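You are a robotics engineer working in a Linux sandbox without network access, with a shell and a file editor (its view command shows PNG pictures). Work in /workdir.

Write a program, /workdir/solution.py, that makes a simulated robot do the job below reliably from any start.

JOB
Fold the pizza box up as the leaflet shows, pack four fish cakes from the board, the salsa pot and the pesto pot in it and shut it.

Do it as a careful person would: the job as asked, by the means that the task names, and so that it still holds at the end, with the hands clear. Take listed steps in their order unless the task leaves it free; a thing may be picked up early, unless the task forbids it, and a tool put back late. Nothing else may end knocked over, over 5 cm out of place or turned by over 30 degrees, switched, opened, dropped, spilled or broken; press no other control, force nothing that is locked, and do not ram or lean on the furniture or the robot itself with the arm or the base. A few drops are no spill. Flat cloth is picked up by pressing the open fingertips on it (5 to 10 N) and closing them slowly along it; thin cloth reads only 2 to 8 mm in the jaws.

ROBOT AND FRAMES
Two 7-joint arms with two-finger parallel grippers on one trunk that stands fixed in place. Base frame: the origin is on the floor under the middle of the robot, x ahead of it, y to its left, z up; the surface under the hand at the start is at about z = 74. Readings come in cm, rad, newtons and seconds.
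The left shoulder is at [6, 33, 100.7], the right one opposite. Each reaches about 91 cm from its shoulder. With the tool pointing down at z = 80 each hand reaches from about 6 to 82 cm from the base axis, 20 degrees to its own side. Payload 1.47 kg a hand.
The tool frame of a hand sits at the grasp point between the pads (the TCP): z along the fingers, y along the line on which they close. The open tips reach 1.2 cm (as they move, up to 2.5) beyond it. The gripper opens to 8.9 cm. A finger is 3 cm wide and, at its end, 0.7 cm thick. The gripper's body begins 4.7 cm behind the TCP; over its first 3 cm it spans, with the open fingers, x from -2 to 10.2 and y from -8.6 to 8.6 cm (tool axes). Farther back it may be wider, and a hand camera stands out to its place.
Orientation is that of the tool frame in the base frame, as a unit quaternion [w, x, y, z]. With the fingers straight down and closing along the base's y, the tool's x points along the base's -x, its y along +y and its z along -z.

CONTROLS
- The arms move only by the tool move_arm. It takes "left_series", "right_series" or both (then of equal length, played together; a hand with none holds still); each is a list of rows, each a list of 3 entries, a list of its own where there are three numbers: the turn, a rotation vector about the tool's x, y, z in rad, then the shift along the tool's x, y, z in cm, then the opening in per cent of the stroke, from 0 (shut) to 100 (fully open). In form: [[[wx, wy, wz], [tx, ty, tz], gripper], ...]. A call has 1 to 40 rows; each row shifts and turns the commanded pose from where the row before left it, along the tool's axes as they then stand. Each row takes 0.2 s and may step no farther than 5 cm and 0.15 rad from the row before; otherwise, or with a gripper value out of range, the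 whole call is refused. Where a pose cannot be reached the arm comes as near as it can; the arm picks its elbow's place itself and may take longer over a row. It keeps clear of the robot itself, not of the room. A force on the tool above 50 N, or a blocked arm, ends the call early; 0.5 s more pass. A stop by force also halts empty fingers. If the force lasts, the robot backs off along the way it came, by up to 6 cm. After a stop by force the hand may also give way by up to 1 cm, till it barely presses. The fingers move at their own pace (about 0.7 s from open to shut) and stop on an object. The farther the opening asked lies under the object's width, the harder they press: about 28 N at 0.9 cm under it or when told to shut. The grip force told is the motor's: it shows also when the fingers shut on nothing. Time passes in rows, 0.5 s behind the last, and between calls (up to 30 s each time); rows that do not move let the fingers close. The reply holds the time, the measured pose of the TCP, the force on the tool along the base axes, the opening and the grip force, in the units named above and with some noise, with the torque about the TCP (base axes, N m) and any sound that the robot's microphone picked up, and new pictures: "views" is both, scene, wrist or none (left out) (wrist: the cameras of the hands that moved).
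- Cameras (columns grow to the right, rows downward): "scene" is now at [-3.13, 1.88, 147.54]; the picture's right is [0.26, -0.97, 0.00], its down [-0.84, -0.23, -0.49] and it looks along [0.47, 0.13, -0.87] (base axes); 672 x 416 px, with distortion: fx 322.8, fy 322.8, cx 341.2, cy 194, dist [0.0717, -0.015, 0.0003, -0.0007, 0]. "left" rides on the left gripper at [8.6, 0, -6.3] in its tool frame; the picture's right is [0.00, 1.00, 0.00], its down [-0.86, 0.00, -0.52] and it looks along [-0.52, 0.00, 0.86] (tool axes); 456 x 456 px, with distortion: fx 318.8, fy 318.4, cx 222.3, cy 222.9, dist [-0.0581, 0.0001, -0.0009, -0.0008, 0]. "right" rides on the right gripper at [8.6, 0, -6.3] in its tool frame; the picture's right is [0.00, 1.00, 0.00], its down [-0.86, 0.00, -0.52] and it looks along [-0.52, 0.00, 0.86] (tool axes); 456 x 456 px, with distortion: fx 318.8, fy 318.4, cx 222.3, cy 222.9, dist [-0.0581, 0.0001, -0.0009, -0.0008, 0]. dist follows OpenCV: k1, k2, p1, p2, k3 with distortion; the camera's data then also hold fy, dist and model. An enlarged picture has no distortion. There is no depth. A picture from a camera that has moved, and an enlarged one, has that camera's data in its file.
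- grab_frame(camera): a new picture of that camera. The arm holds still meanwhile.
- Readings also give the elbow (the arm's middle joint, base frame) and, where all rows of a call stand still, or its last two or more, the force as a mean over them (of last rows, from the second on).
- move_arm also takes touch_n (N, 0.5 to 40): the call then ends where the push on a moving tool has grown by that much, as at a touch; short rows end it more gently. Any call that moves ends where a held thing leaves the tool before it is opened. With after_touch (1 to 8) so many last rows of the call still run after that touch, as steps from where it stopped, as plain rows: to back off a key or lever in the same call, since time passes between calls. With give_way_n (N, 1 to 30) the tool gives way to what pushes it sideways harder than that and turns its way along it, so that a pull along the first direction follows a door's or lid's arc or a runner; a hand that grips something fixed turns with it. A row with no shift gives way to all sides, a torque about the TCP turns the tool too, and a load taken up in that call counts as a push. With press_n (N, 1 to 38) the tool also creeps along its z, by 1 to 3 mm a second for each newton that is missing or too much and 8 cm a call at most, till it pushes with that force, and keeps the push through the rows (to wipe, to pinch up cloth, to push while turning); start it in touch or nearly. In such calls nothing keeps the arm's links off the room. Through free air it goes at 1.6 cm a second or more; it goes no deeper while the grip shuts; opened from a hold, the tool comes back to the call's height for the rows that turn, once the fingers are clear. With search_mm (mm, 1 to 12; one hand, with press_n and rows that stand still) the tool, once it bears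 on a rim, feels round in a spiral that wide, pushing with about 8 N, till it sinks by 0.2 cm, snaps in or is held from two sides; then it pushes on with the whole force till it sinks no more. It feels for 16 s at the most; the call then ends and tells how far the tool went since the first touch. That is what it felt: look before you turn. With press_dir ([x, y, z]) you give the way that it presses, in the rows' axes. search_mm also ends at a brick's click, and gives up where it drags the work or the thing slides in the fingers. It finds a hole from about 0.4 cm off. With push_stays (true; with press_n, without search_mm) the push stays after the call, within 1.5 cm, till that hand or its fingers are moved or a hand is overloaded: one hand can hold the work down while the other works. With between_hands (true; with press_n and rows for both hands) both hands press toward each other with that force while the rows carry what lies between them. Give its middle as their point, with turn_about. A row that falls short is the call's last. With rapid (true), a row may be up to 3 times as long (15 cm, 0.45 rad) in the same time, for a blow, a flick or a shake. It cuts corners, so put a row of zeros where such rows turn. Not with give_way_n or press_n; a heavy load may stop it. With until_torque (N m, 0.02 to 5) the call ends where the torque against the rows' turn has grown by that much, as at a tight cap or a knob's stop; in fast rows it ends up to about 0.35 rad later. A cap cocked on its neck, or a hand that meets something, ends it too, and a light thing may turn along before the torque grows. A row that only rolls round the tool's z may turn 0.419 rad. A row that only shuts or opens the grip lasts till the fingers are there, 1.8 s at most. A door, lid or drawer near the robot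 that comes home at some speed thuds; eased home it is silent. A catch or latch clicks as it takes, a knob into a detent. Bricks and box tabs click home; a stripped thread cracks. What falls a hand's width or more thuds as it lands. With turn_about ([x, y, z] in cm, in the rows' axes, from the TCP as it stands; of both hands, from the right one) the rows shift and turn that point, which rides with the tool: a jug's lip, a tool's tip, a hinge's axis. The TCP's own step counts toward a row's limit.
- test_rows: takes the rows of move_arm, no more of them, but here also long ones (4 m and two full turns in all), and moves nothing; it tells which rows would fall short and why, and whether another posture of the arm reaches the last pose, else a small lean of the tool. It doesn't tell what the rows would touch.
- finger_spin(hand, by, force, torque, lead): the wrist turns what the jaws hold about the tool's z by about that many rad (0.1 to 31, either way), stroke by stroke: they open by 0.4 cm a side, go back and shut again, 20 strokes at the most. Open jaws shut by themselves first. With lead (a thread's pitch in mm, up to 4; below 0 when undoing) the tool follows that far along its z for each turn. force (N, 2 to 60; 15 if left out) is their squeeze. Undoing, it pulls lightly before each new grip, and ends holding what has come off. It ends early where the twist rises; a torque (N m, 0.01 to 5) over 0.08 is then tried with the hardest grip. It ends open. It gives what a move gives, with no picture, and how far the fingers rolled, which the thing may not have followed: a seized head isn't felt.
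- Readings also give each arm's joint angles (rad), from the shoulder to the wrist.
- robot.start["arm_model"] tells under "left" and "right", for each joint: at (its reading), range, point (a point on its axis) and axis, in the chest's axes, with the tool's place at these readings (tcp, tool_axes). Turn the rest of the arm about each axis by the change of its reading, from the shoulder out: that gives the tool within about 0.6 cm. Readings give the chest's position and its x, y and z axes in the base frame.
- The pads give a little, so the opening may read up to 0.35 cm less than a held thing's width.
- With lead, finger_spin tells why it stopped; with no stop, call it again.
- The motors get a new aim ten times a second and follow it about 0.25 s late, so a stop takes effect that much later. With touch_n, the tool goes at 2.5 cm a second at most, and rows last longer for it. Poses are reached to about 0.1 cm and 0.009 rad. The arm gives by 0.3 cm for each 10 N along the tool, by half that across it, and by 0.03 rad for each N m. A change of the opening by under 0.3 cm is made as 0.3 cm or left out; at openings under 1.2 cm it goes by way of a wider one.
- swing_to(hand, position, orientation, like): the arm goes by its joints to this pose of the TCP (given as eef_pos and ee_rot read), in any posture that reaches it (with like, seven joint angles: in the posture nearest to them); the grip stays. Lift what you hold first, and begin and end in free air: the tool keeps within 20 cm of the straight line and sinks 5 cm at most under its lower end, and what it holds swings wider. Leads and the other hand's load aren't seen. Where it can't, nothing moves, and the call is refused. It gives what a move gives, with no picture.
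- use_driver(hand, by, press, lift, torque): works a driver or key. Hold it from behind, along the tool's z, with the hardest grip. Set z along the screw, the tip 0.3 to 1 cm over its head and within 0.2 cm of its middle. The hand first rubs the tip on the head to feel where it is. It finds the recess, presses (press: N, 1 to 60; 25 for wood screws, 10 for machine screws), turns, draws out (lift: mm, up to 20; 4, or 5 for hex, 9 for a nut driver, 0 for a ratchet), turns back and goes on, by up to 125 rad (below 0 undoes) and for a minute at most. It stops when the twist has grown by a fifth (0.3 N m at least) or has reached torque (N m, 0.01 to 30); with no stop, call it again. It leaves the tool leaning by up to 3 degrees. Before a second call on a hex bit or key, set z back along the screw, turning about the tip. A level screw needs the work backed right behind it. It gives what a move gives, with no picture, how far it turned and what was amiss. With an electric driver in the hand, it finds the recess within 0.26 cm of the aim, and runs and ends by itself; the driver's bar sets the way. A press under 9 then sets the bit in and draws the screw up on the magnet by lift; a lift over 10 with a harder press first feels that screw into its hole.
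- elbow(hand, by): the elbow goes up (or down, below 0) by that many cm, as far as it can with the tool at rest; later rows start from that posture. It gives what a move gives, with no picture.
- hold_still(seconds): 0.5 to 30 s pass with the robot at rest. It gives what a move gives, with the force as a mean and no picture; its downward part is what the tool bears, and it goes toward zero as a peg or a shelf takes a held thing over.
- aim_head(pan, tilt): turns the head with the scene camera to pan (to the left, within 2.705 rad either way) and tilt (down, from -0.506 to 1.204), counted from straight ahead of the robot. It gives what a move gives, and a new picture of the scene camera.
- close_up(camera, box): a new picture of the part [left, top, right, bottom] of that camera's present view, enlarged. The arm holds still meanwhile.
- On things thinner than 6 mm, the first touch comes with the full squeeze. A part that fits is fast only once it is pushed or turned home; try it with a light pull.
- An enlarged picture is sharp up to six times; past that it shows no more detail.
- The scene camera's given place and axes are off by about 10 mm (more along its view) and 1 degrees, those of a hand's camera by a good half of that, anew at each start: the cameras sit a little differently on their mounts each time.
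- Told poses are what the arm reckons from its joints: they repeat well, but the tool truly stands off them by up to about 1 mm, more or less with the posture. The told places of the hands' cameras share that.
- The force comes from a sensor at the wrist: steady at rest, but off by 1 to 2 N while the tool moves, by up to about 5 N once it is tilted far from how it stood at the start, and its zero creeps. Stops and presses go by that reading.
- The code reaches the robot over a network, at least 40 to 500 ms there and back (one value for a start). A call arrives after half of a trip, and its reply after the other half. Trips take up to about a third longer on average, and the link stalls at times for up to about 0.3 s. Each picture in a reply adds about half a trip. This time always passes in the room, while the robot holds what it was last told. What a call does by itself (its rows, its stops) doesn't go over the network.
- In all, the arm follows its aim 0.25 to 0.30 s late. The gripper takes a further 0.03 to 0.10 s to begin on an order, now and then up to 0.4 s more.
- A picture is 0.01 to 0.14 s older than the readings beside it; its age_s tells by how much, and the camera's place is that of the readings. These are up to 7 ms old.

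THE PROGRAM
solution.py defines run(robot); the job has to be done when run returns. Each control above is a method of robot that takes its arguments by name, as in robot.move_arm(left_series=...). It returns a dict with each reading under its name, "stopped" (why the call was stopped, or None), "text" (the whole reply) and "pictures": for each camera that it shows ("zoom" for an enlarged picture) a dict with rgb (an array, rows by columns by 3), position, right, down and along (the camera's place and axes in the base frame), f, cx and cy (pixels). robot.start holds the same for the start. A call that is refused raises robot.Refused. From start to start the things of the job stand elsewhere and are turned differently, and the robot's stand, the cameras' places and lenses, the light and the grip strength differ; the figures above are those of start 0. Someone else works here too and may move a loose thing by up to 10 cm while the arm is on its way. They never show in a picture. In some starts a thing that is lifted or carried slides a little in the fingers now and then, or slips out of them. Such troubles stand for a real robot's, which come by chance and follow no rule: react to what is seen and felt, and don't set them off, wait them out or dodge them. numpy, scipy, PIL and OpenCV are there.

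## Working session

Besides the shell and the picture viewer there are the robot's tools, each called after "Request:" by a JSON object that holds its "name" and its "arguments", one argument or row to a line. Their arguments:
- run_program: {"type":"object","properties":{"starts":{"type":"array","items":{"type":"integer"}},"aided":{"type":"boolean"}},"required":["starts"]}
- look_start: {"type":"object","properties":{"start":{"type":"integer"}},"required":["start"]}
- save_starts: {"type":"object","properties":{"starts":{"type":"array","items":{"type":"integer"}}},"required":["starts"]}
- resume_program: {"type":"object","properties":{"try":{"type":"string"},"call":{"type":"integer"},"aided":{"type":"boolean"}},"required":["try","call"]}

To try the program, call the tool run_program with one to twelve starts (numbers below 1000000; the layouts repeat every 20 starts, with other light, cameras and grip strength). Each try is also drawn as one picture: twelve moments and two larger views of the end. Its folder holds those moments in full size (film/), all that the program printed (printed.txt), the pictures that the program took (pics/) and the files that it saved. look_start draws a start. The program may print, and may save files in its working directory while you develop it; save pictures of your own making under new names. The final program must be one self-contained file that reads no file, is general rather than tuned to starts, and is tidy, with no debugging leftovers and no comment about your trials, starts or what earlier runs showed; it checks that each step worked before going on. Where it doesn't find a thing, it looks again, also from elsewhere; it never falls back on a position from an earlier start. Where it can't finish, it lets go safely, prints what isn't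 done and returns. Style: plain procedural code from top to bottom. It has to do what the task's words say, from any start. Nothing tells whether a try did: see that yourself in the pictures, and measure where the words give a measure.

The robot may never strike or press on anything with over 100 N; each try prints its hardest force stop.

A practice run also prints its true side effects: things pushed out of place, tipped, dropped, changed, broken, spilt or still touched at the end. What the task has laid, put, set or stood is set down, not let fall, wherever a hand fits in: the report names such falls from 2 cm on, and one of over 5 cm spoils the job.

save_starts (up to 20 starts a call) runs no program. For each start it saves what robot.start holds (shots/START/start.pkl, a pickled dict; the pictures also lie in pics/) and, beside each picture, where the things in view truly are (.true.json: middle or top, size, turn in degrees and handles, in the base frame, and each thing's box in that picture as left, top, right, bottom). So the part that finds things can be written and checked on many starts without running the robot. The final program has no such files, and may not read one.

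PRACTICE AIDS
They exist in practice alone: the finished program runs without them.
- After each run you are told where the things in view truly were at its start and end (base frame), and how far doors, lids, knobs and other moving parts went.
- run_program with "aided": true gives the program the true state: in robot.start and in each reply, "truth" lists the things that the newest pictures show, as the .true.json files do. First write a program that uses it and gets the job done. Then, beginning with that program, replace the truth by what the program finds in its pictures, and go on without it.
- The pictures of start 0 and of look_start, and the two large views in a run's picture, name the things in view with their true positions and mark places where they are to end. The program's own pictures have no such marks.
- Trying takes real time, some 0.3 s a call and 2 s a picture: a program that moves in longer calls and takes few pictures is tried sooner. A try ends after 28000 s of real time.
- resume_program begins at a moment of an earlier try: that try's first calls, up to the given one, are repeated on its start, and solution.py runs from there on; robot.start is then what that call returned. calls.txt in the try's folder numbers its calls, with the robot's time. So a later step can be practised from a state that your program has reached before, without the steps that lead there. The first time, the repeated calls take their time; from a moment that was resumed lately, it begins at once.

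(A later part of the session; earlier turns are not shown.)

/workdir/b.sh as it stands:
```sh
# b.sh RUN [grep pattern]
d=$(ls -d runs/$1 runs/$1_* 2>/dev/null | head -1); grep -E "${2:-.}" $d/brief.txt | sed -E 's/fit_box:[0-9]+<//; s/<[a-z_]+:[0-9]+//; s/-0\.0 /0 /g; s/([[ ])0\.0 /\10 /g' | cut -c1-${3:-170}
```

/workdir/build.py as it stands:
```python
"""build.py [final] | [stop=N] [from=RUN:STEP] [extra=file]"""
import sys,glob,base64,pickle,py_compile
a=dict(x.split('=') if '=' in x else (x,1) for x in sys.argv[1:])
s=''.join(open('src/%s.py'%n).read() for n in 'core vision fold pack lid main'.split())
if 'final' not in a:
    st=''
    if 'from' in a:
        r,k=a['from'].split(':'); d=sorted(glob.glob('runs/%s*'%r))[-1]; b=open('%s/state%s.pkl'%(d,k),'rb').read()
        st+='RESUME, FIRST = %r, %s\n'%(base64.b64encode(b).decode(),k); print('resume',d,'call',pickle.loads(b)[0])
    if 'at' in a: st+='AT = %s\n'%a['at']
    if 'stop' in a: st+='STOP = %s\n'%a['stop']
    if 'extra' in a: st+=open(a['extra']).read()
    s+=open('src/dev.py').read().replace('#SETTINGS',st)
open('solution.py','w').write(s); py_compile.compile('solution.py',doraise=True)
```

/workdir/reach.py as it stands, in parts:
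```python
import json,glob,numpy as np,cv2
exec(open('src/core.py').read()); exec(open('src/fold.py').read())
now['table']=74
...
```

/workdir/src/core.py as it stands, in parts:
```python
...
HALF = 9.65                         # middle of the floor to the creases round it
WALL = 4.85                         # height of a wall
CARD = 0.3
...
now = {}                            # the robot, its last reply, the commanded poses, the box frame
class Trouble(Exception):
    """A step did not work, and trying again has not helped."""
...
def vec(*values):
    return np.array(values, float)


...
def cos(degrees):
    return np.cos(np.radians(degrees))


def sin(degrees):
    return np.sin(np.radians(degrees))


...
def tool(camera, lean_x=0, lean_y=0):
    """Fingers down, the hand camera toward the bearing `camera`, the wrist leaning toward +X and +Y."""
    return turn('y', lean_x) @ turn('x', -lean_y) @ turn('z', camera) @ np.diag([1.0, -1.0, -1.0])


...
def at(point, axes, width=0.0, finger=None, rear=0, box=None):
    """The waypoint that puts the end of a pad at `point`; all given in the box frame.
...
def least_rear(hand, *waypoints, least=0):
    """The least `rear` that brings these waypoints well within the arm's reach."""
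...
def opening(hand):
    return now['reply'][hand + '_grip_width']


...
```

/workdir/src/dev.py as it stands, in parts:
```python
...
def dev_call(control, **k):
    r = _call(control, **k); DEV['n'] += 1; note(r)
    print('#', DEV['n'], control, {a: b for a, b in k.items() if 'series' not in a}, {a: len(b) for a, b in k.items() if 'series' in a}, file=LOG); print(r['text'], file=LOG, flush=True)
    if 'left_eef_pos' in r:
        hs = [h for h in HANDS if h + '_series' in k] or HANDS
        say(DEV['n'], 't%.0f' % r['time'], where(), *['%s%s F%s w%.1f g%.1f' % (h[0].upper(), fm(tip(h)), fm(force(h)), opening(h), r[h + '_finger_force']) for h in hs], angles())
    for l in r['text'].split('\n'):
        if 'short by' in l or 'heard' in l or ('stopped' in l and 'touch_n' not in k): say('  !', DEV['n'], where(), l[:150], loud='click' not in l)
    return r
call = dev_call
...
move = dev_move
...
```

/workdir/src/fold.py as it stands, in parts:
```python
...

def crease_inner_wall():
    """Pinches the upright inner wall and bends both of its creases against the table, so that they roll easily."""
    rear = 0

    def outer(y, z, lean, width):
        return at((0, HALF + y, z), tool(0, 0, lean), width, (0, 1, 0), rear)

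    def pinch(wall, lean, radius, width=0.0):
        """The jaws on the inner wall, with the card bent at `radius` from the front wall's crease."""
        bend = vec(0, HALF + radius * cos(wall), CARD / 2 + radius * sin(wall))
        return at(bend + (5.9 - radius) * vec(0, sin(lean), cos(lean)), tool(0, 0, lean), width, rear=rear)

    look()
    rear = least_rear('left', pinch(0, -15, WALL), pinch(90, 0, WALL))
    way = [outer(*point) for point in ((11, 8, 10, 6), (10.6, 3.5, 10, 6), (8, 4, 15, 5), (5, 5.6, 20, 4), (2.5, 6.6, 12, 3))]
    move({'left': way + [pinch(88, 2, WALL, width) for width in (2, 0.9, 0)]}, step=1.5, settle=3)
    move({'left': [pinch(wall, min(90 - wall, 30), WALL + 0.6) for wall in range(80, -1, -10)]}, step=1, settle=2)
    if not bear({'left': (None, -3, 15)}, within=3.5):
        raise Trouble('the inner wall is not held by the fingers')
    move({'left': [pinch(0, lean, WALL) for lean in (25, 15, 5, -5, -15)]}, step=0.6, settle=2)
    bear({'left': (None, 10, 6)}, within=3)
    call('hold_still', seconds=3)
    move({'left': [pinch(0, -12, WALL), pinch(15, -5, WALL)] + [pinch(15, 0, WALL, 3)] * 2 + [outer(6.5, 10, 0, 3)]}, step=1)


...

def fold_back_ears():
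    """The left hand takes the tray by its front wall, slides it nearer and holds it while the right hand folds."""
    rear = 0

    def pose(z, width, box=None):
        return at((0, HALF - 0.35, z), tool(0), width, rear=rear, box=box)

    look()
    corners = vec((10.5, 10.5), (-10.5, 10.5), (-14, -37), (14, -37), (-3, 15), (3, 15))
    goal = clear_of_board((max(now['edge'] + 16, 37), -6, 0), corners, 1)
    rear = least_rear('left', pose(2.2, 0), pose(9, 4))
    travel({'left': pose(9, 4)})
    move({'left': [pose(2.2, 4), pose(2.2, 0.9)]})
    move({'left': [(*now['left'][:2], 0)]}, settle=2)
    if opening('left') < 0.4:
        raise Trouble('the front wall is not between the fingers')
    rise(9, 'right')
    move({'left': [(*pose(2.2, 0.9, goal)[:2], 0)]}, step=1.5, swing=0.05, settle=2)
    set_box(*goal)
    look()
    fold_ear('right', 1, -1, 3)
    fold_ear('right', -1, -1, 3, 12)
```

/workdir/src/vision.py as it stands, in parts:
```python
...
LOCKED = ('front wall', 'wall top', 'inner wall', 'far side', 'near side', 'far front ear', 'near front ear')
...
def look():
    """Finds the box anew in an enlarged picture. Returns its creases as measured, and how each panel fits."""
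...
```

```bash
cd /workdir && python3 - <<'EOF'
s=open('src/fold.py').read()
a=s.index('def crease_inner_wall'); b=s.index('def fold_back_ears')
new='''def crease_wall_top():
    """Pinches the upright inner wall and bends the crease below it against the table, so that it rolls easily."""
    rear = 0

    def outer(y, z, lean, width):
        return at((0, HALF + y, z), tool(0, 0, lean), width, (0, 1, 0), rear)

    def pinch(wall, lean, width=0.0):
        crease = vec(0, HALF + (WALL - 0.2) * cos(wall), CARD / 2 + WALL * sin(wall))
        return at(crease + 1.05 * vec(0, sin(lean), cos(lean)), tool(0, 0, lean), width, rear=rear)

    look()
    rear = least_rear('left', pinch(0, -15), pinch(90, 0))
    way = [outer(*point) for point in ((11, 8, 10, 6), (10.6, 3.5, 10, 6), (8, 4, 15, 5), (5, 5.6, 20, 4), (2.5, 6.6, 12, 3))]
    move({'left': way + [pinch(88, 2, width) for width in (2, 0.9, 0)]}, step=1.5, settle=3)
    move({'left': [pinch(wall, 0) for wall in range(80, -1, -10)] + [pinch(0, lean) for lean in (-5, -10, -15)]}, step=1, settle=2)
    call('hold_still', seconds=4)
    move({'left': [pinch(0, -12), pinch(15, -5), pinch(15, 0, 4), pinch(15, 0, 6), outer(8.5, 9, 5, 7)]}, step=1)


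def roll_inner_wall():
    """One finger backs the front wall while the other rolls the inner wall over it; a press sets the tabs."""
    rear, clicks = 0, now['clicks']

    def pose(y, z, lean=0, width=0):
        return at((0, HALF + y, z), tool(0, 0, lean), width, (0, 1, 0), rear)

    def follow(points, **options):
        move({'left': [pose(*point) for point in points]}, **options)

    crease_wall_top()
    rear = least_rear('left', pose(0.2, 1, 0, 2.6), pose(1.2, 7, 0, 3))
    for attempt in range(4):
        follow([(8.5, 9, 45, 7), (8.5, 4, 45, 7)])
        follow([(6, 1.6, 42, 7), (4.5, 1.3, 42, 7), (3.9, 2.5, 44, 7), (3, 3.5, 46, 7), (1.8, 4.3, 48, 7), (0.3, 4.6, 52, 7)],
               step=1, settle=2)
        follow([(0.3, 4.6, 52, 4.4)] * 2 + [(0.2, 3.1, 48, 4.4), (0.2, 2.2, 46, 4.9), (0.2, 1.6, 42, 5.05)], step=0.5, settle=2)
        follow([(0.2, 1.7, 28, 4.4), (0.2, 1.7, 14, 3.8), (0.2, 1.5, 3, 3.2), (0.2, 0.9, 0, 2.9)], step=0.5, settle=2)
        for squeeze in range(3):
            # The jaws rise while the tabs slide over the floor, and sink when these reach their slots.
            follow([(0.2, 1.1, 0, 2.3), (0.2, 1.3, 0, 1.9), (0.2, 1.6, 0, 1.5)], step=0.25, settle=3)
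            follow([(0.2, 1, 0, 1.5), (-0.35, 0.6 + 0.5 * squeeze)], step=0.25, settle=4)
            if opening('left') < 1.15:
                break
            follow([(0.6, 1.7, 0, 2.1), (0.4, 1.4, 0, 2.4), (0.3, 0.9, 0, 2.5)], step=0.4, settle=1)
        follow([(1.2, 1.2, 0, 3)] * 3)
        follow([(1.2, 7, 0, 3), (-0.4, 7), (-0.4, 6)])
        follow([(-0.4, 4.5 - 0.15 * attempt)], step=0.4, settle=3)
        follow([(-0.4, 10)])
        if now['clicks'] >= clicks + 2:
            now['folds'].update(dict.fromkeys(LOCKED, 90))
            return
    raise Trouble('the tabs did not click into their slots')


'''
open('src/fold.py','w').write(s[:a]+new+s[b:])
s=open('src/dev.py').read()
s=s.replace("loud='click' not in l)","loud='click' not in l and 'left the tool' not in l)")
open('src/dev.py','w').write(s)
EOF
cat > r.sh <<'EOF'
sh b.sh $1 "crease_wall|roll_inner|click" 125 | grep -v "left the tool\| R\[.*g2[0-9.]* *$" | sed -E 's/ t[0-9]+ [a-z_]+:[0-9]+//' | head -${2:-16}
EOF
python3 build.py from=067_start4:4 stop=4
```

```text
resume runs/067_start4 call 121
```

Request:
{"name": "resume_program", "arguments": {
  "try": "067_start4",
  "call": 121,
  "aided": true
}}

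```text
start 4: the program ran to its end; ended at 286 s after 15 calls; force stops 0; side effects: cake box is still touched; picture: runs/075_start4/film.png
truly, at the start (base frame, cm): pizza box middle [50.4, -31.0, 74.1], turned -177.0 degrees; fish cake middle [55.0, 1.9, 76.2], turned -167.0 degrees; pizza box inside top [50.4, -31.2, 74.3], turned -177.0 degrees; fish cake middle [61.7, -3.2, 76.2], turned 143.0 degrees; fish cake middle [60.2, 8.7, 76.2], turned -67.0 degrees; fish cake middle [66.9, 3.6, 76.2], turned -117.0 degrees; salsa pot middle [72.4, 10.8, 76.5], turned -37.0 degrees; pesto pot middle [65.7, 15.8, 76.5], turned -17.0 degrees; pizza box back wall middle [51.0, -43.1, 74.1], turned to -0.0 degrees (shut 90.0, open 0.0); pizza box right side middle [38.3, -31.7, 74.1], turned to 0.0 degrees (shut 90.0, open 0.0); pizza box left side middle [62.4, -30.3, 74.1], turned to 0.0 degrees (shut 90.0, open 0.0); pizza box front wall middle [49.7, -18.9, 74.1], turned to -0.0 degrees (shut 90.0, open 0.0); pizza box right back ear middle [39.0, -43.7, 74.1], turned to 0.0 degrees (shut 90.0, open 0.0); pizza box wall top middle [49.6, -16.2, 74.1], turned to -0.0 degrees (shut 90.0, open 0.0); pizza box left back ear middle [63.1, -42.4, 74.1], turned to 0.0 degrees (shut 90.0, open 0.0); pizza box right front ear middle [37.7, -19.4, 74.1], turned to -0.0 degrees (shut 90.0, open 0.0)
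truly, at the end (base frame, cm): pizza box middle [52.0, -31.4, 74.1], turned -179.0 degrees; pizza box inside top [52.1, -31.6, 74.3], turned -179.0 degrees; pesto pot middle [65.7, 15.8, 76.5], turned -17.0 degrees; pizza box wall top middle [51.9, -22.1, 79.0], turned to 81.5 degrees (shut 90.0, open 0.0); pizza box back wall middle [52.2, -43.5, 74.1], turned to 0.0 degrees (shut 90.0, open 0.0); pizza box inner wall middle [51.9, -22.4, 76.7], turned to 97.6 degrees (shut 90.0, open 0.0); pizza box front wall middle [51.9, -21.7, 76.6], turned to 89.5 degrees (shut 90.0, open 0.0); pizza box right side middle [42.4, -31.6, 76.6], turned to 88.8 degrees (shut 90.0, open 0.0); pizza box left side middle [61.7, -31.3, 76.6], turned to 89.5 degrees (shut 90.0, open 0.0); pizza box right front ear middle [45.1, -22.2, 76.6], turned to 89.6 degrees (shut 90.0, open 0.0); pizza box left front ear middle [58.6, -22.0, 76.6], turned to 89.6 degrees (shut 90.0, open 0.0); pizza box right back ear middle [42.3, -43.6, 76.5], turned to -4.2 degrees (shut 90.0, open 0.0); pizza box lid middle [52.4, -55.0, 74.1], turned to -0.0 degrees (shut 90.0, open 0.0); pizza box right lid wing middle [41.3, -55.5, 74.2], turned to 0.0 degrees (shut 90.0, open 0.0); pizza box left lid wing middle [63.5, -55.2, 74.2], turned to 0.0 degrees (shut 90.0, open 0.0); pizza box lid flap middle [52.6, -66.1, 74.2], turned to 0.0 degrees (shut 90.0, open 0.0)
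truly, parts that move: pizza box back wall turns from 90 (shut) to 0 (open) degrees: -0 at the start, -0 to -0 on the way, 0 at the end; pizza box right side turns from 90 (shut) to 0 (open) degrees: 0 at the start, 0 to 91.4 on the way, 88.8 at the end; pizza box left side turns from 90 (shut) to 0 (open) degrees: 0 at the start, 0 to 90 on the way, 89.5 at the end; pizza box front wall turns from 90 (shut) to 0 (open) degrees: -0 at the start, -0 to 90.5 on the way, 89.5 at the end; pizza box right back ear turns from 90 (shut) to 0 (open) degrees: 0 at the start, -4.2 to 0 on the way, -4.2 at the end; pizza box wall top turns from 90 (shut) to 0 (open) degrees: -0 at the start, -0 to 97.6 on the way, 81.5 at the end; pizza box left back ear turns from 90 (shut) to 0 (open) degrees: 0 at the start, 0 to 0 on the way, 0 at the end; pizza box right front ear turns from 90 (shut) to 0 (open) degrees: -0 at the start, -0 to 93.1 on the way, 89.6 at the end
t286 136 fw=90 iw=98 lbe=-14 lfe=90 ls=90 rbe=-4 rfe=90 rs=89 wt=82
```

```bash
cd /workdir && sh r.sh 075 20
```

```text
== step 4 roll_inner_wall call 121
123 L[0 10.0 6.4] F[0.4 3.9 3.7] w0.3 g21.0 fw=83 iw=-4 lbe=-14 lfe=88 ls=82 rbe=-4 rfe=88 rs=83 wt=
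124 L[0 14.0 1.6] F[-0.4 4.5 7.2] w0.3 g21.7 fw=-0 iw=10 lfe=80 rfe=84 wt=95
126 L[-0.1 14.8 9.3] F[-0.3 0.4 0.2] w7.0 g0.0 fw=16 iw=1 wt=55
127 L[-0.1 15.9 6.4] F[-0.7 -0.1 0.0] w7.0 g0.1 
128 L[-0.1 8.2 7.3] F[-1.2 3.7 0.7] w7.0 g1.3 fw=82 lfe=88 rfe=88
129 L[0 8.2 3.3] F[-0.3 0.7 3.3] w5.2 g1.3 fw=87 iw=8 lfe=93 ls=89 rfe=93 rs=89 wt=90
130 L[-0.1 8.3 1.3] F[-0.2 -0.1 5.5] w2.8 g1.6 fw=89 iw=57 lfe=90 rfe=90 rs=91 wt=98
131 L[-0.2 8.9 1.3] F[3.7 -8.0 -5.2] w1.7 g5.8 iw=94 rs=89 wt=76
132 L[-0.2 9.2 1.3] F[-5.0 3.0 11.1] w0.9 g26.0 iw=109 wt=71
133 L[-0.1 9.4 1.1] F[-0.2 0.2 0.1] w3.0 g0.1 iw=102 wt=77
134 L[0 9.3 5.9] F[-0.5 0.4 0.5] w0.0 g21.1 
135 L[-0.1 9.1 5.4] F[-3.0 3.1 12.7] w0.0 g21.7 fw=90 iw=98 wt=81
  ! 135 roll_inner_wall:862 heard: click, click
136 L[-0.1 9.3 9.9] F[0.2 0.4 0.3] w0.0 g21.0 
```

```bash
cd /workdir && rm -rf old/src_c && cp -r src old/src_c && python3 build.py
```

```text
(no output)
```

Request:
{"name": "run_program", "arguments": {
  "starts": [1,4,3,5,15,18],
  "aided": true
}}

```text
start 1: the program ran to its end; ended at 304 s after 165 calls; force stops 0; side effects: none; picture: runs/076_start1/film.png
truly, at the start (base frame, cm): pizza box middle [47.9, -19.7, 74.1], turned -159.0 degrees; fish cake middle [48.1, 16.7, 76.2], turned -106.0 degrees; pizza box inside top [47.9, -19.9, 74.3], turned -159.0 degrees; fish cake middle [36.8, 12.7, 76.2], turned -156.0 degrees; fish cake middle [40.6, 20.4, 76.2], turned -56.0 degrees; fish cake middle [44.3, 9.0, 76.2], turned 154.0 degrees; salsa pot middle [52.1, 24.8, 76.5], turned -26.0 degrees; pesto pot middle [44.5, 28.5, 76.5], turned -6.0 degrees; pizza box front wall middle [43.6, -8.4, 74.1], turned to -0.0 degrees (shut 90.0, open 0.0); pizza box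 wall top middle [42.7, -5.9, 74.1], turned to -0.0 degrees (shut 90.0, open 0.0); pizza box inner wall middle [41.7, -3.4, 74.1], turned to 0.0 degrees (shut 90.0, open 0.0); pizza box right front ear middle [32.3, -12.5, 74.1], turned to -0.0 degrees (shut 90.0, open 0.0); pizza box left front ear middle [54.8, -4.0, 74.1], turned to -0.0 degrees (shut 90.0, open 0.0); pizza box right side middle [36.6, -24.0, 74.1], turned to 0.0 degrees (shut 90.0, open 0.0); pizza box left side middle [59.2, -15.5, 74.1], turned to 0.0 degrees (shut 90.0, open 0.0); board middle [44.4, 18.7, 74.6], turned -26.0 degrees
truly, at the end (base frame, cm): pizza box middle [37.0, -10.6, 74.2], turned -180.0 degrees; fish cake middle [48.1, 16.7, 76.2], turned -106.0 degrees; pizza box inside top [37.0, -10.7, 74.3], turned -180.0 degrees; fish cake middle [36.8, 12.7, 76.2], turned -156.0 degrees; fish cake middle [40.6, 20.4, 76.2], turned -56.0 degrees; fish cake middle [44.3, 9.0, 76.2], turned 154.0 degrees; salsa pot middle [52.1, 24.8, 76.5], turned -26.0 degrees; pesto pot middle [44.5, 28.5, 76.5], turned -6.0 degrees; pizza box wall top middle [37.0, -1.2, 79.0], turned to 81.4 degrees (shut 90.0, open 0.0); pizza box front wall middle [37.0, -0.9, 76.6], turned to 89.5 degrees (shut 90.0, open 0.0); pizza box inner wall middle [37.0, -1.6, 76.7], turned to 97.6 degrees (shut 90.0, open 0.0); pizza box left front ear middle [43.8, -1.2, 76.6], turned to 89.6 degrees (shut 90.0, open 0.0); pizza box right front ear middle [30.2, -1.2, 76.6], turned to 89.6 degrees (shut 90.0, open 0.0); board middle [44.4, 18.7, 74.6], turned -26.0 degrees; pizza box right back ear middle [27.3, -22.6, 76.5], turned to -0.2 degrees (shut 90.0, open 0.0); pizza box right lid wing middle [26.0,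 -34.5, 74.2], turned to 0.0 degrees (shut 90.0, open 0.0)
truly, parts that move: pizza box front wall turns from 90 (shut) to 0 (open) degrees: -0 at the start, -0 to 90.5 on the way, 89.5 at the end; pizza box wall top turns from 90 (shut) to 0 (open) degrees: -0 at the start, -0 to 96.9 on the way, 81.4 at the end; pizza box inner wall turns from 90 (shut) to 0 (open) degrees: 0 at the start, -5.4 to 108.7 on the way, 97.6 at the end; pizza box right front ear turns from 90 (shut) to 0 (open) degrees: -0 at the start, -14.6 to 150.9 on the way, 89.6 at the end; pizza box left front ear turns from 90 (shut) to 0 (open) degrees: -0 at the start, -27.9 to 151.2 on the way, 89.6 at the end; pizza box right side turns from 90 (shut) to 0 (open) degrees: 0 at the start, 0 to 141.5 on the way, 88.8 at the end; pizza box left side turns from 90 (shut) to 0 (open) degrees: 0 at the start, 0 to 146.7 on the way, 88.9 at the end; pizza box right lid wing turns from 90 (shut) to 0 (open) degrees: 0 at the start, 0 to 0 on the way, 0 at the end
  ! 162 fold_ear:776<fold_back_ears:891 right hand out of reach, approached as far as the arm can: row 1 (row 1: the arm would meet the robot's body; short by 3.0 cm and 0.0 rad)
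FAILED at 162 fold_back_ears box[-0.06 -0.20 0.05] fw=90 iw=99 lbe=88 lfe=90 ls=89 rfe=90 rs=89 wt=81
Stopped: a pose is out of reach. Not done: fold the back ears in; fold the back wall up; fold the wings and the flap in; pack the box; shut the box
t304 165 fw=90 iw=98 lbe=88 lfe=90 ls=89 rfe=90 rs=89 wt=81

start 4: the program ran to its end; ended at 373 s after 175 calls; force stops 0; side effects: none; picture: runs/076_start4/film.png
truly, at the start (base frame, cm): pizza box middle [50.4, -31.0, 74.1], turned -177.0 degrees; fish cake middle [55.0, 1.9, 76.2], turned -167.0 degrees; pizza box inside top [50.4, -31.2, 74.3], turned -177.0 degrees; fish cake middle [61.7, -3.2, 76.2], turned 143.0 degrees; fish cake middle [60.2, 8.7, 76.2], turned -67.0 degrees; fish cake middle [66.9, 3.6, 76.2], turned -117.0 degrees; salsa pot middle [72.4, 10.8, 76.5], turned -37.0 degrees; pesto pot middle [65.7, 15.8, 76.5], turned -17.0 degrees; pizza box back wall middle [51.0, -43.1, 74.1], turned to -0.0 degrees (shut 90.0, open 0.0); pizza box right side middle [38.3, -31.7, 74.1], turned to 0.0 degrees (shut 90.0, open 0.0); pizza box left side middle [62.4, -30.3, 74.1], turned to 0.0 degrees (shut 90.0, open 0.0); pizza box front wall middle [49.7, -18.9, 74.1], turned to -0.0 degrees (shut 90.0, open 0.0); pizza box right back ear middle [39.0, -43.7, 74.1], turned to 0.0 degrees (shut 90.0, open 0.0); pizza box wall top middle [49.6, -16.2, 74.1], turned to -0.0 degrees (shut 90.0, open 0.0); pizza box left back ear middle [63.1, -42.4, 74.1], turned to 0.0 degrees (shut 90.0, open 0.0); pizza box right front ear middle [37.7, -19.4, 74.1], turned to -0.0 degrees (shut 90.0, open 0.0)
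truly, at the end (base frame, cm): pizza box middle [50.9, -21.5, 74.1], turned 180.0 degrees; fish cake middle [55.0, 1.9, 76.2], turned -167.0 degrees; pizza box inside top [50.9, -21.7, 74.3], turned 180.0 degrees; fish cake middle [61.7, -3.2, 76.2], turned 143.0 degrees; fish cake middle [60.2, 8.7, 76.2], turned -67.0 degrees; fish cake middle [66.9, 3.6, 76.2], turned -117.0 degrees; salsa pot middle [72.4, 10.8, 76.5], turned -37.0 degrees; pesto pot middle [65.7, 15.8, 76.5], turned -17.0 degrees; pizza box lid flap middle [50.8, -55.1, 81.7], turned to 0.1 degrees (shut 90.0, open 0.0); pizza box lid middle [50.9, -44.5, 78.5], turned to -2.6 degrees (shut 90.0, open 0.0); pizza box left lid wing middle [61.9, -44.8, 78.6], turned to 0.1 degrees (shut 90.0, open 0.0); pizza box right lid wing middle [39.8, -44.7, 78.6], turned to 0.1 degrees (shut 90.0, open 0.0); pizza box back wall middle [50.9, -33.4, 75.0], turned to 19.8 degrees (shut 90.0, open 0.0); pizza box left back ear middle [57.9, -30.9, 76.6], turned to 88.0 degrees (shut 90.0, open 0.0); pizza box right back ear middle [44.0, -30.7, 76.5], turned to 91.4 degrees (shut 90.0, open 0.0); pizza box wall top middle [50.9, -12.2, 79.0], turned to 81.4 degrees (shut 90.0, open 0.0)
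truly, parts that move: pizza box back wall turns from 90 (shut) to 0 (open) degrees: -0 at the start, -0 to 19.8 on the way, 19.8 at the end; pizza box right side turns from 90 (shut) to 0 (open) degrees: 0 at the start, 0 to 142 on the way, 90.9 at the end; pizza box left side turns from 90 (shut) to 0 (open) degrees: 0 at the start, 0 to 145.6 on the way, 88.9 at the end; pizza box front wall turns from 90 (shut) to 0 (open) degrees: -0 at the start, -0 to 90.6 on the way, 89.5 at the end; pizza box right back ear turns from 90 (shut) to 0 (open) degrees: 0 at the start, -16.3 to 158.7 on the way, 91.4 at the end; pizza box wall top turns from 90 (shut) to 0 (open) degrees: -0 at the start, -0 to 98.2 on the way, 81.4 at the end; pizza box left back ear turns from 90 (shut) to 0 (open) degrees: 0 at the start, -26.2 to 153.2 on the way, 88 at the end; pizza box right front ear turns from 90 (shut) to 0 (open) degrees: -0 at the start, -16.4 to 150.8 on the way, 89.6 at the end
  ! 172 fold_back_wall:1001 left hand out of reach, approached as far as the arm can: row 23 (row 23: the arm would meet the other arm; short by 0.3 cm and 0.0 rad)
FAILED at 172 fold_back_wall box[-0.01 -8.05 0.30] tilt80 fw=90 iw=98 lbe=89 lfe=90 ls=89 rbe=93 rfe=90 rs=91 wt=81
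Stopped: a pose is out of reach. Not done: fold the back wall up; fold the wings and the flap in; pack the box; shut the box
t372 175 bw=20 fw=90 iw=98 l=-3 lbe=88 lfe=90 ls=89 rbe=91 rfe=90 rs=91 wt=81

start 3: the program ran to its end; ended at 344 s after 172 calls; force stops 0; side effects: none; picture: runs/076_start3/film.png
truly, at the start (base frame, cm): pizza box middle [39.4, -18.3, 74.1], turned 173.0 degrees; fish cake middle [51.0, 16.2, 76.2], turned -44.0 degrees; pizza box inside top [39.4, -18.5, 74.3], turned 173.0 degrees; fish cake middle [42.9, 25.1, 76.2], turned 6.0 degrees; fish cake middle [51.5, 24.6, 76.2], turned -94.0 degrees; fish cake middle [42.4, 16.7, 76.2], turned 56.0 degrees; salsa pot middle [34.0, 25.7, 76.5], turned 86.0 degrees; pesto pot middle [33.4, 17.3, 76.5], turned 106.0 degrees; board middle [42.5, 20.9, 74.6], turned 86.0 degrees; pizza box left front ear middle [52.9, -7.7, 74.1], turned to -0.0 degrees (shut 90.0, open 0.0); pizza box left side middle [51.4, -19.8, 74.1], turned to 0.0 degrees (shut 90.0, open 0.0); pizza box wall top middle [41.3, -3.6, 74.1], turned to -0.0 degrees (shut 90.0, open 0.0); pizza box front wall middle [40.9, -6.3, 74.1], turned to -0.0 degrees (shut 90.0, open 0.0); pizza box inner wall middle [41.6, -0.9, 74.1], turned to 0.0 degrees (shut 90.0, open 0.0); box leaflet middle [73.3, -26.3, 87.3], turned -108.0 degrees; pizza box left back ear middle [49.8, -31.8, 74.1], turned to 0.0 degrees (shut 90.0, open 0.0)
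truly, at the end (base frame, cm): pizza box middle [36.9, -7.8, 79.7], turned 180.0 degrees; fish cake middle [51.0, 16.2, 76.2], turned -44.0 degrees; pizza box inside top [36.9, -8.1, 79.7], turned 180.0 degrees; fish cake middle [42.9, 25.1, 76.2], turned 6.0 degrees; fish cake middle [51.5, 24.6, 76.2], turned -94.0 degrees; fish cake middle [42.4, 16.7, 76.2], turned 56.0 degrees; salsa pot middle [34.0, 25.7, 76.5], turned 86.0 degrees; pesto pot middle [33.4, 17.3, 76.5], turned 106.0 degrees; pizza box lid flap middle [36.6, -40.8, 74.2], turned to 0.1 degrees (shut 90.0, open 0.0); pizza box lid middle [36.7, -29.7, 74.2], turned to -0.7 degrees (shut 90.0, open 0.0); pizza box right side middle [27.2, -9.1, 81.7], turned to 90.7 degrees (shut 90.0, open 0.0); pizza box left lid wing middle [47.8, -30.1, 74.2], turned to 0.1 degrees (shut 90.0, open 0.0); pizza box right front ear middle [30.2, -1.5, 87.0], turned to 89.6 degrees (shut 90.0, open 0.0); pizza box wall top middle [36.9, -2.9, 89.0], turned to 83.7 degrees (shut 90.0, open 0.0); pizza box right lid wing middle [25.6, -30.0, 74.2], turned to 0.1 degrees (shut 90.0, open 0.0); pizza box inner wall middle [36.9, -1.9, 86.9], turned to 95.4 degrees (shut 90.0, open 0.0)
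truly, parts that move: pizza box left front ear turns from 90 (shut) to 0 (open) degrees: -0 at the start, -27.9 to 152.2 on the way, 89.6 at the end; pizza box left side turns from 90 (shut) to 0 (open) degrees: 0 at the start, 0 to 146.6 on the way, 89 at the end; pizza box wall top turns from 90 (shut) to 0 (open) degrees: -0 at the start, -0 to 98.5 on the way, 83.7 at the end; pizza box front wall turns from 90 (shut) to 0 (open) degrees: -0 at the start, -0 to 90.8 on the way, 89.4 at the end; pizza box inner wall turns from 90 (shut) to 0 (open) degrees: 0 at the start, -5.2 to 108.9 on the way, 95.4 at the end; pizza box left back ear turns from 90 (shut) to 0 (open) degrees: 0 at the start, -27.9 to 152.8 on the way, 87.4 at the end; pizza box lid flap turns from 90 (shut) to 0 (open) degrees: 0 at the start, 0 to 0.1 on the way, 0.1 at the end; pizza box lid turns from 90 (shut) to 0 (open) degrees: 0 at the start, -0.7 to 0 on the way, -0.7 at the end
  ! 169 fold_panel:722<fold_wings_and_flap:1031 left hand out of reach, approached as far as the arm can: row 5 (row 5: the arm would meet the other arm; short by 1.1 cm and 0.017 rad)
FAILED at 169 fold_wings_and_flap box[0.06 -1.89 0.50] tilt36 bw=36 fw=89 iw=95 lbe=87 lfe=90 ls=89 rbe=92 rfe=90 rs=91 wt=84
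Stopped: a pose is out of reach. Not done: fold the wings and the flap in; pack the box; shut the box
t344 172 bw=36 fw=89 iw=95 lbe=87 lfe=90 ls=89 rbe=92 rfe=90 rs=91 wt=84

start 5: the program ran to its end; ended at 353 s after 199 calls; force stops 0; side effects: cake box lid is still touched; picture: runs/076_start5/film.png
truly, at the start (base frame, cm): pizza box middle [42.5, -14.2, 74.1], turned 156.0 degrees; fish cake middle [48.5, 26.5, 76.2], turned -11.0 degrees; pizza box inside top [42.4, -14.3, 74.3], turned 156.0 degrees; fish cake middle [51.4, 18.4, 76.2], turned -111.0 degrees; fish cake middle [59.3, 21.2, 76.2], turned -161.0 degrees; fish cake middle [56.4, 29.3, 76.2], turned -61.0 degrees; salsa pot middle [53.4, 37.8, 76.5], turned 19.0 degrees; pesto pot middle [45.5, 35.0, 76.5], turned 39.0 degrees; pizza box front wall middle [47.4, -3.1, 74.1], turned to -0.0 degrees (shut 90.0, open 0.0); pizza box wall top middle [48.5, -0.6, 74.1], turned to -0.0 degrees (shut 90.0, open 0.0); pizza box inner wall middle [49.6, 1.8, 74.1], turned to 0.0 degrees (shut 90.0, open 0.0); pizza box right front ear middle [36.4, 1.9, 74.1], turned to -0.0 degrees (shut 90.0, open 0.0); pizza box left front ear middle [58.5, -7.9, 74.1], turned to -0.0 degrees (shut 90.0, open 0.0); pizza box right side middle [31.5, -9.3, 74.1], turned to 0.0 degrees (shut 90.0, open 0.0); pizza box left side middle [53.5, -19.1, 74.1], turned to 0.0 degrees (shut 90.0, open 0.0); pizza box back wall middle [37.6, -25.2, 74.1], turned to -0.0 degrees (shut 90.0, open 0.0)
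truly, at the end (base frame, cm): pizza box middle [41.2, -6.5, 77.2], turned 180.0 degrees; fish cake middle [48.5, 26.5, 76.2], turned -11.0 degrees; pizza box inside top [41.2, -6.7, 77.3], turned 180.0 degrees; fish cake middle [51.4, 18.4, 76.2], turned -111.0 degrees; fish cake middle [59.3, 21.2, 76.2], turned -161.0 degrees; fish cake middle [56.4, 29.3, 76.2], turned -61.0 degrees; salsa pot middle [53.4, 37.8, 76.5], turned 19.0 degrees; pesto pot middle [45.5, 35.0, 76.5], turned 39.0 degrees; pizza box lid middle [41.1, -29.6, 74.4], turned to -2.7 degrees (shut 90.0, open 0.0); pizza box left lid wing middle [52.1, -30.0, 74.4], turned to 0.1 degrees (shut 90.0, open 0.0); pizza box lid flap middle [41.0, -40.7, 74.4], turned to 0.1 degrees (shut 90.0, open 0.0); pizza box back wall middle [41.1, -18.1, 74.3], turned to 21.3 degrees (shut 90.0, open 0.0); pizza box right lid wing middle [30.0, -29.9, 74.4], turned to 0.2 degrees (shut 90.0, open 0.0); pizza box left back ear middle [48.1, -16.3, 76.5], turned to 86.9 degrees (shut 90.0, open 0.0); pizza box right back ear middle [34.2, -16.1, 76.5], turned to 90.3 degrees (shut 90.0, open 0.0); pizza box wall top middle [41.3, 0.8, 84.8], turned to 81.9 degrees (shut 90.0, open 0.0)
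truly, parts that move: pizza box front wall turns from 90 (shut) to 0 (open) degrees: -0 at the start, -0 to 90.6 on the way, 90.5 at the end; pizza box wall top turns from 90 (shut) to 0 (open) degrees: -0 at the start, -0.2 to 98.1 on the way, 81.9 at the end; pizza box inner wall turns from 90 (shut) to 0 (open) degrees: 0 at the start, -1.1 to 108.7 on the way, 97.2 at the end; pizza box right front ear turns from 90 (shut) to 0 (open) degrees: -0 at the start, -27.9 to 153.9 on the way, 90 at the end; pizza box left front ear turns from 90 (shut) to 0 (open) degrees: -0 at the start, -27.9 to 153.9 on the way, 90 at the end; pizza box right side turns from 90 (shut) to 0 (open) degrees: 0 at the start, 0 to 146.5 on the way, 89.8 at the end; pizza box left side turns from 90 (shut) to 0 (open) degrees: 0 at the start, 0 to 146.7 on the way, 89.3 at the end; pizza box back wall turns from 90 (shut) to 0 (open) degrees: -0 at the start, -0.1 to 21.3 on the way, 21.3 at the end
  ! 196 fold_back_wall:1001 left hand out of reach, approached as far as the arm can: row 27 (row 27: joint 1 at its end (1 is at the shoulder); short by 0.6 cm and 0.0 rad)
FAILED at 196 fold_back_wall box[0.16 -9.30 0.33] tilt88 fw=90 iw=97 lbe=87 lfe=90 ls=89 rbe=92 rfe=90 rs=90 wt=82
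  ! 199 let_go:1106 left hand out of reach, approached as far as the arm can: row 1 (row 1: joint 1 at its end (1 is at the shoulder); short by 0.6 cm and 0.0 rad)
The hands could not be raised: a pose is out of reach
Stopped: a pose is out of reach. Not done: fold the back wall up; fold the wings and the flap in; pack the box; shut the box
t353 199 bw=21 fw=90 iw=97 l=-3 lbe=87 lfe=90 ls=89 rbe=90 rfe=90 rs=90 wt=82

start 15: the program ran to its end; ended at 617 s after 322 calls; force stops 0; side effects: none; picture: runs/076_start15/film.png
truly, at the start (base frame, cm): pizza box middle [55.7, -19.2, 74.1], turned -177.0 degrees; fish cake middle [67.0, 23.5, 76.2], turned -7.0 degrees; pizza box inside top [55.7, -19.4, 74.3], turned -177.0 degrees; fish cake middle [55.2, 25.8, 76.2], turned 43.0 degrees; fish cake middle [59.8, 18.8, 76.2], turned 93.0 degrees; fish cake middle [62.4, 30.5, 76.2], turned -57.0 degrees; salsa pot middle [47.7, 20.8, 76.5], turned 123.0 degrees; pesto pot middle [52.3, 13.8, 76.5], turned 143.0 degrees; pizza box right front ear middle [42.9, -7.7, 74.1], turned to -0.0 degrees (shut 90.0, open 0.0); pizza box right side middle [43.6, -20.0, 74.1], turned to 0.0 degrees (shut 90.0, open 0.0); pizza box front wall middle [54.9, -7.2, 74.1], turned to -0.0 degrees (shut 90.0, open 0.0); pizza box wall top middle [54.8, -4.4, 74.1], turned to -0.0 degrees (shut 90.0, open 0.0); pizza box inner wall middle [54.6, -1.8, 74.1], turned to 0.0 degrees (shut 90.0, open 0.0); pizza box right back ear middle [44.3, -32.0, 74.1], turned to 0.0 degrees (shut 90.0, open 0.0); board middle [57.3, 22.2, 74.6], turned 123.0 degrees; pizza box back wall middle [56.4, -31.3, 74.1], turned to -0.0 degrees (shut 90.0, open 0.0)
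truly, at the end (base frame, cm): pizza box middle [41.5, -5.6, 74.1], turned 180.0 degrees; fish cake middle [38.2, -0.4, 75.3], turned -57.0 degrees; pizza box wall top middle [41.5, 3.8, 79.0], turned to 81.3 degrees (shut 90.0, open 0.0); pizza box front wall middle [41.5, 4.1, 76.6], turned to 89.5 degrees (shut 90.0, open 0.0); pizza box inner wall middle [41.5, 3.4, 76.7], turned to 97.7 degrees (shut 90.0, open 0.0); pizza box lid flap middle [41.5, 2.9, 76.9], turned to 86.7 degrees (shut 90.0, open 0.0); pizza box back wall middle [41.5, -15.3, 76.6], turned to 87.4 degrees (shut 90.0, open 0.0); pizza box left back ear middle [48.5, -14.9, 76.6], turned to 89.6 degrees (shut 90.0, open 0.0); board middle [57.3, 22.2, 74.6], turned 123.0 degrees; pizza box lid middle [41.5, -6.3, 78.9], turned to 92.9 degrees (shut 90.0, open 0.0); pizza box left lid wing middle [50.7, -6.0, 77.0], turned to 90.1 degrees (shut 90.0, open 0.0); pizza box right lid wing middle [32.5, -6.0, 77.0], turned to 96.2 degrees (shut 90.0, open 0.0); pizza box left side middle [51.2, -5.6, 76.6], turned to 89.3 degrees (shut 90.0, open 0.0); pizza box right side middle [31.9, -5.6, 76.6], turned to 91.5 degrees (shut 90.0, open 0.0); box leaflet middle [82.4, -30.9, 87.3], turned -83.0 degrees
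truly, parts that move: pizza box right front ear turns from 90 (shut) to 0 (open) degrees: -0 at the start, -19.3 to 154.2 on the way, 89.6 at the end; pizza box right side turns from 90 (shut) to 0 (open) degrees: 0 at the start, 0 to 143.1 on the way, 91.5 at the end; pizza box front wall turns from 90 (shut) to 0 (open) degrees: -0 at the start, -0 to 90.5 on the way, 89.5 at the end; pizza box wall top turns from 90 (shut) to 0 (open) degrees: -0 at the start, -0 to 97.8 on the way, 81.3 at the end; pizza box inner wall turns from 90 (shut) to 0 (open) degrees: 0 at the start, -5 to 108.6 on the way, 97.7 at the end; pizza box right back ear turns from 90 (shut) to 0 (open) degrees: 0 at the start, -19.3 to 157.7 on the way, 89.5 at the end; pizza box back wall turns from 90 (shut) to 0 (open) degrees: -0 at the start, -0.1 to 90.5 on the way, 87.4 at the end; pizza box right lid wing turns from 90 (shut) to 0 (open) degrees: 0 at the start, 0 to 163.3 on the way, 96.2 at the end
The box is folded, packed and shut.
t617 322 bw=87 fw=90 iw=98 l=93 lbe=90 lf=87 lfe=90 llw=90 ls=89 rbe=90 rfe=90 rlw=97 rs=92 wt=81

start 18: the program ran to its end; ended at 386 s after 196 calls; force stops 0; side effects: none; picture: runs/076_start18/film.png
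truly, at the start (base frame, cm): pizza box middle [37.5, -16.4, 74.1], turned -165.0 degrees; fish cake middle [52.0, 33.7, 76.2], turned -23.0 degrees; pizza box inside top [37.5, -16.6, 74.3], turned -165.0 degrees; fish cake middle [59.8, 30.5, 76.2], turned 27.0 degrees; fish cake middle [56.5, 22.5, 76.2], turned 127.0 degrees; fish cake middle [48.7, 25.8, 76.2], turned 77.0 degrees; salsa pot middle [45.3, 17.5, 76.5], turned 157.0 degrees; pesto pot middle [53.0, 14.2, 76.5], turned 177.0 degrees; pizza box left front ear middle [46.1, -1.5, 74.1], turned to -0.0 degrees (shut 90.0, open 0.0); pizza box left side middle [49.2, -13.3, 74.1], turned to 0.0 degrees (shut 90.0, open 0.0); pizza box front wall middle [34.4, -4.7, 74.1], turned to -0.0 degrees (shut 90.0, open 0.0); pizza box wall top middle [33.7, -2.1, 74.1], turned to -0.0 degrees (shut 90.0, open 0.0); pizza box inner wall middle [33.1, 0.5, 74.1], turned to 0.0 degrees (shut 90.0, open 0.0); board middle [52.5, 24.0, 74.6], turned 157.0 degrees; pizza box left back ear middle [52.2, -25.0, 74.1], turned to 0.0 degrees (shut 90.0, open 0.0); pizza box right front ear middle [22.7, -7.6, 74.1], turned to -0.0 degrees (shut 90.0, open 0.0)
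truly, at the end (base frame, cm): pizza box middle [37.0, -7.7, 79.7], turned -180.0 degrees; pizza box inside top [37.0, -7.9, 79.7], turned -180.0 degrees; fish cake middle [56.5, 22.5, 76.2], turned 127.0 degrees; fish cake middle [48.7, 25.8, 76.2], turned 77.0 degrees; salsa pot middle [45.3, 17.5, 76.5], turned 157.0 degrees; pesto pot middle [53.0, 14.2, 76.5], turned 177.0 degrees; pizza box lid flap middle [37.0, -40.7, 74.2], turned to 0.0 degrees (shut 90.0, open 0.0); pizza box lid middle [37.0, -29.6, 74.2], turned to -0.8 degrees (shut 90.0, open 0.0); pizza box right front ear middle [30.3, -1.3, 86.9], turned to 89.6 degrees (shut 90.0, open 0.0); pizza box wall top middle [37.0, -2.8, 89.0], turned to 81.1 degrees (shut 90.0, open 0.0); pizza box left lid wing middle [48.0, -29.9, 74.2], turned to 0.1 degrees (shut 90.0, open 0.0); pizza box right side middle [27.4, -9.0, 81.6], turned to 91.6 degrees (shut 90.0, open 0.0); pizza box inner wall middle [37.0, -1.7, 86.9], turned to 97.9 degrees (shut 90.0, open 0.0); pizza box front wall middle [37.0, -1.1, 87.2], turned to 89.5 degrees (shut 90.0, open 0.0); pizza box right lid wing middle [25.9, -29.9, 74.2], turned to 0.1 degrees (shut 90.0, open 0.0); pizza box right back ear middle [30.1, -16.6, 76.3], turned to 90.6 degrees (shut 90.0, open 0.0)
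truly, parts that move: pizza box left front ear turns from 90 (shut) to 0 (open) degrees: -0 at the start, -27.9 to 150.9 on the way, 89.6 at the end; pizza box left side turns from 90 (shut) to 0 (open) degrees: 0 at the start, 0 to 146.7 on the way, 88.8 at the end; pizza box front wall turns from 90 (shut) to 0 (open) degrees: -0 at the start, -0 to 90.6 on the way, 89.5 at the end; pizza box wall top turns from 90 (shut) to 0 (open) degrees: -0 at the start, -0 to 97.2 on the way, 81.1 at the end; pizza box inner wall turns from 90 (shut) to 0 (open) degrees: 0 at the start, -3.2 to 109.6 on the way, 97.9 at the end; pizza box left back ear turns from 90 (shut) to 0 (open) degrees: 0 at the start, -27.9 to 154.4 on the way, 89.2 at the end; pizza box right front ear turns from 90 (shut) to 0 (open) degrees: -0 at the start, -27.9 to 152.6 on the way, 89.6 at the end; pizza box right lid wing turns from 90 (shut) to 0 (open) degrees: 0 at the start, 0 to 0.1 on the way, 0.1 at the end
  ! 193 fold_panel:722<fold_wings_and_flap:1031 left hand out of reach, approached as far as the arm can: row 4 (row 4: the arm would meet the other arm; short by 1.3 cm and 0.017 rad)
FAILED at 193 fold_wings_and_flap box[0.08 -2.09 -0.11] tilt36 bw=36 fw=90 iw=98 lbe=89 lfe=90 ls=89 rbe=91 rfe=90 rs=92 wt=81
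Stopped: a pose is out of reach. Not done: fold the wings and the flap in; pack the box; shut the box
t386 196 bw=36 fw=90 iw=98 lbe=89 lfe=90 ls=89 rbe=91 rfe=90 rs=92 wt=81
```

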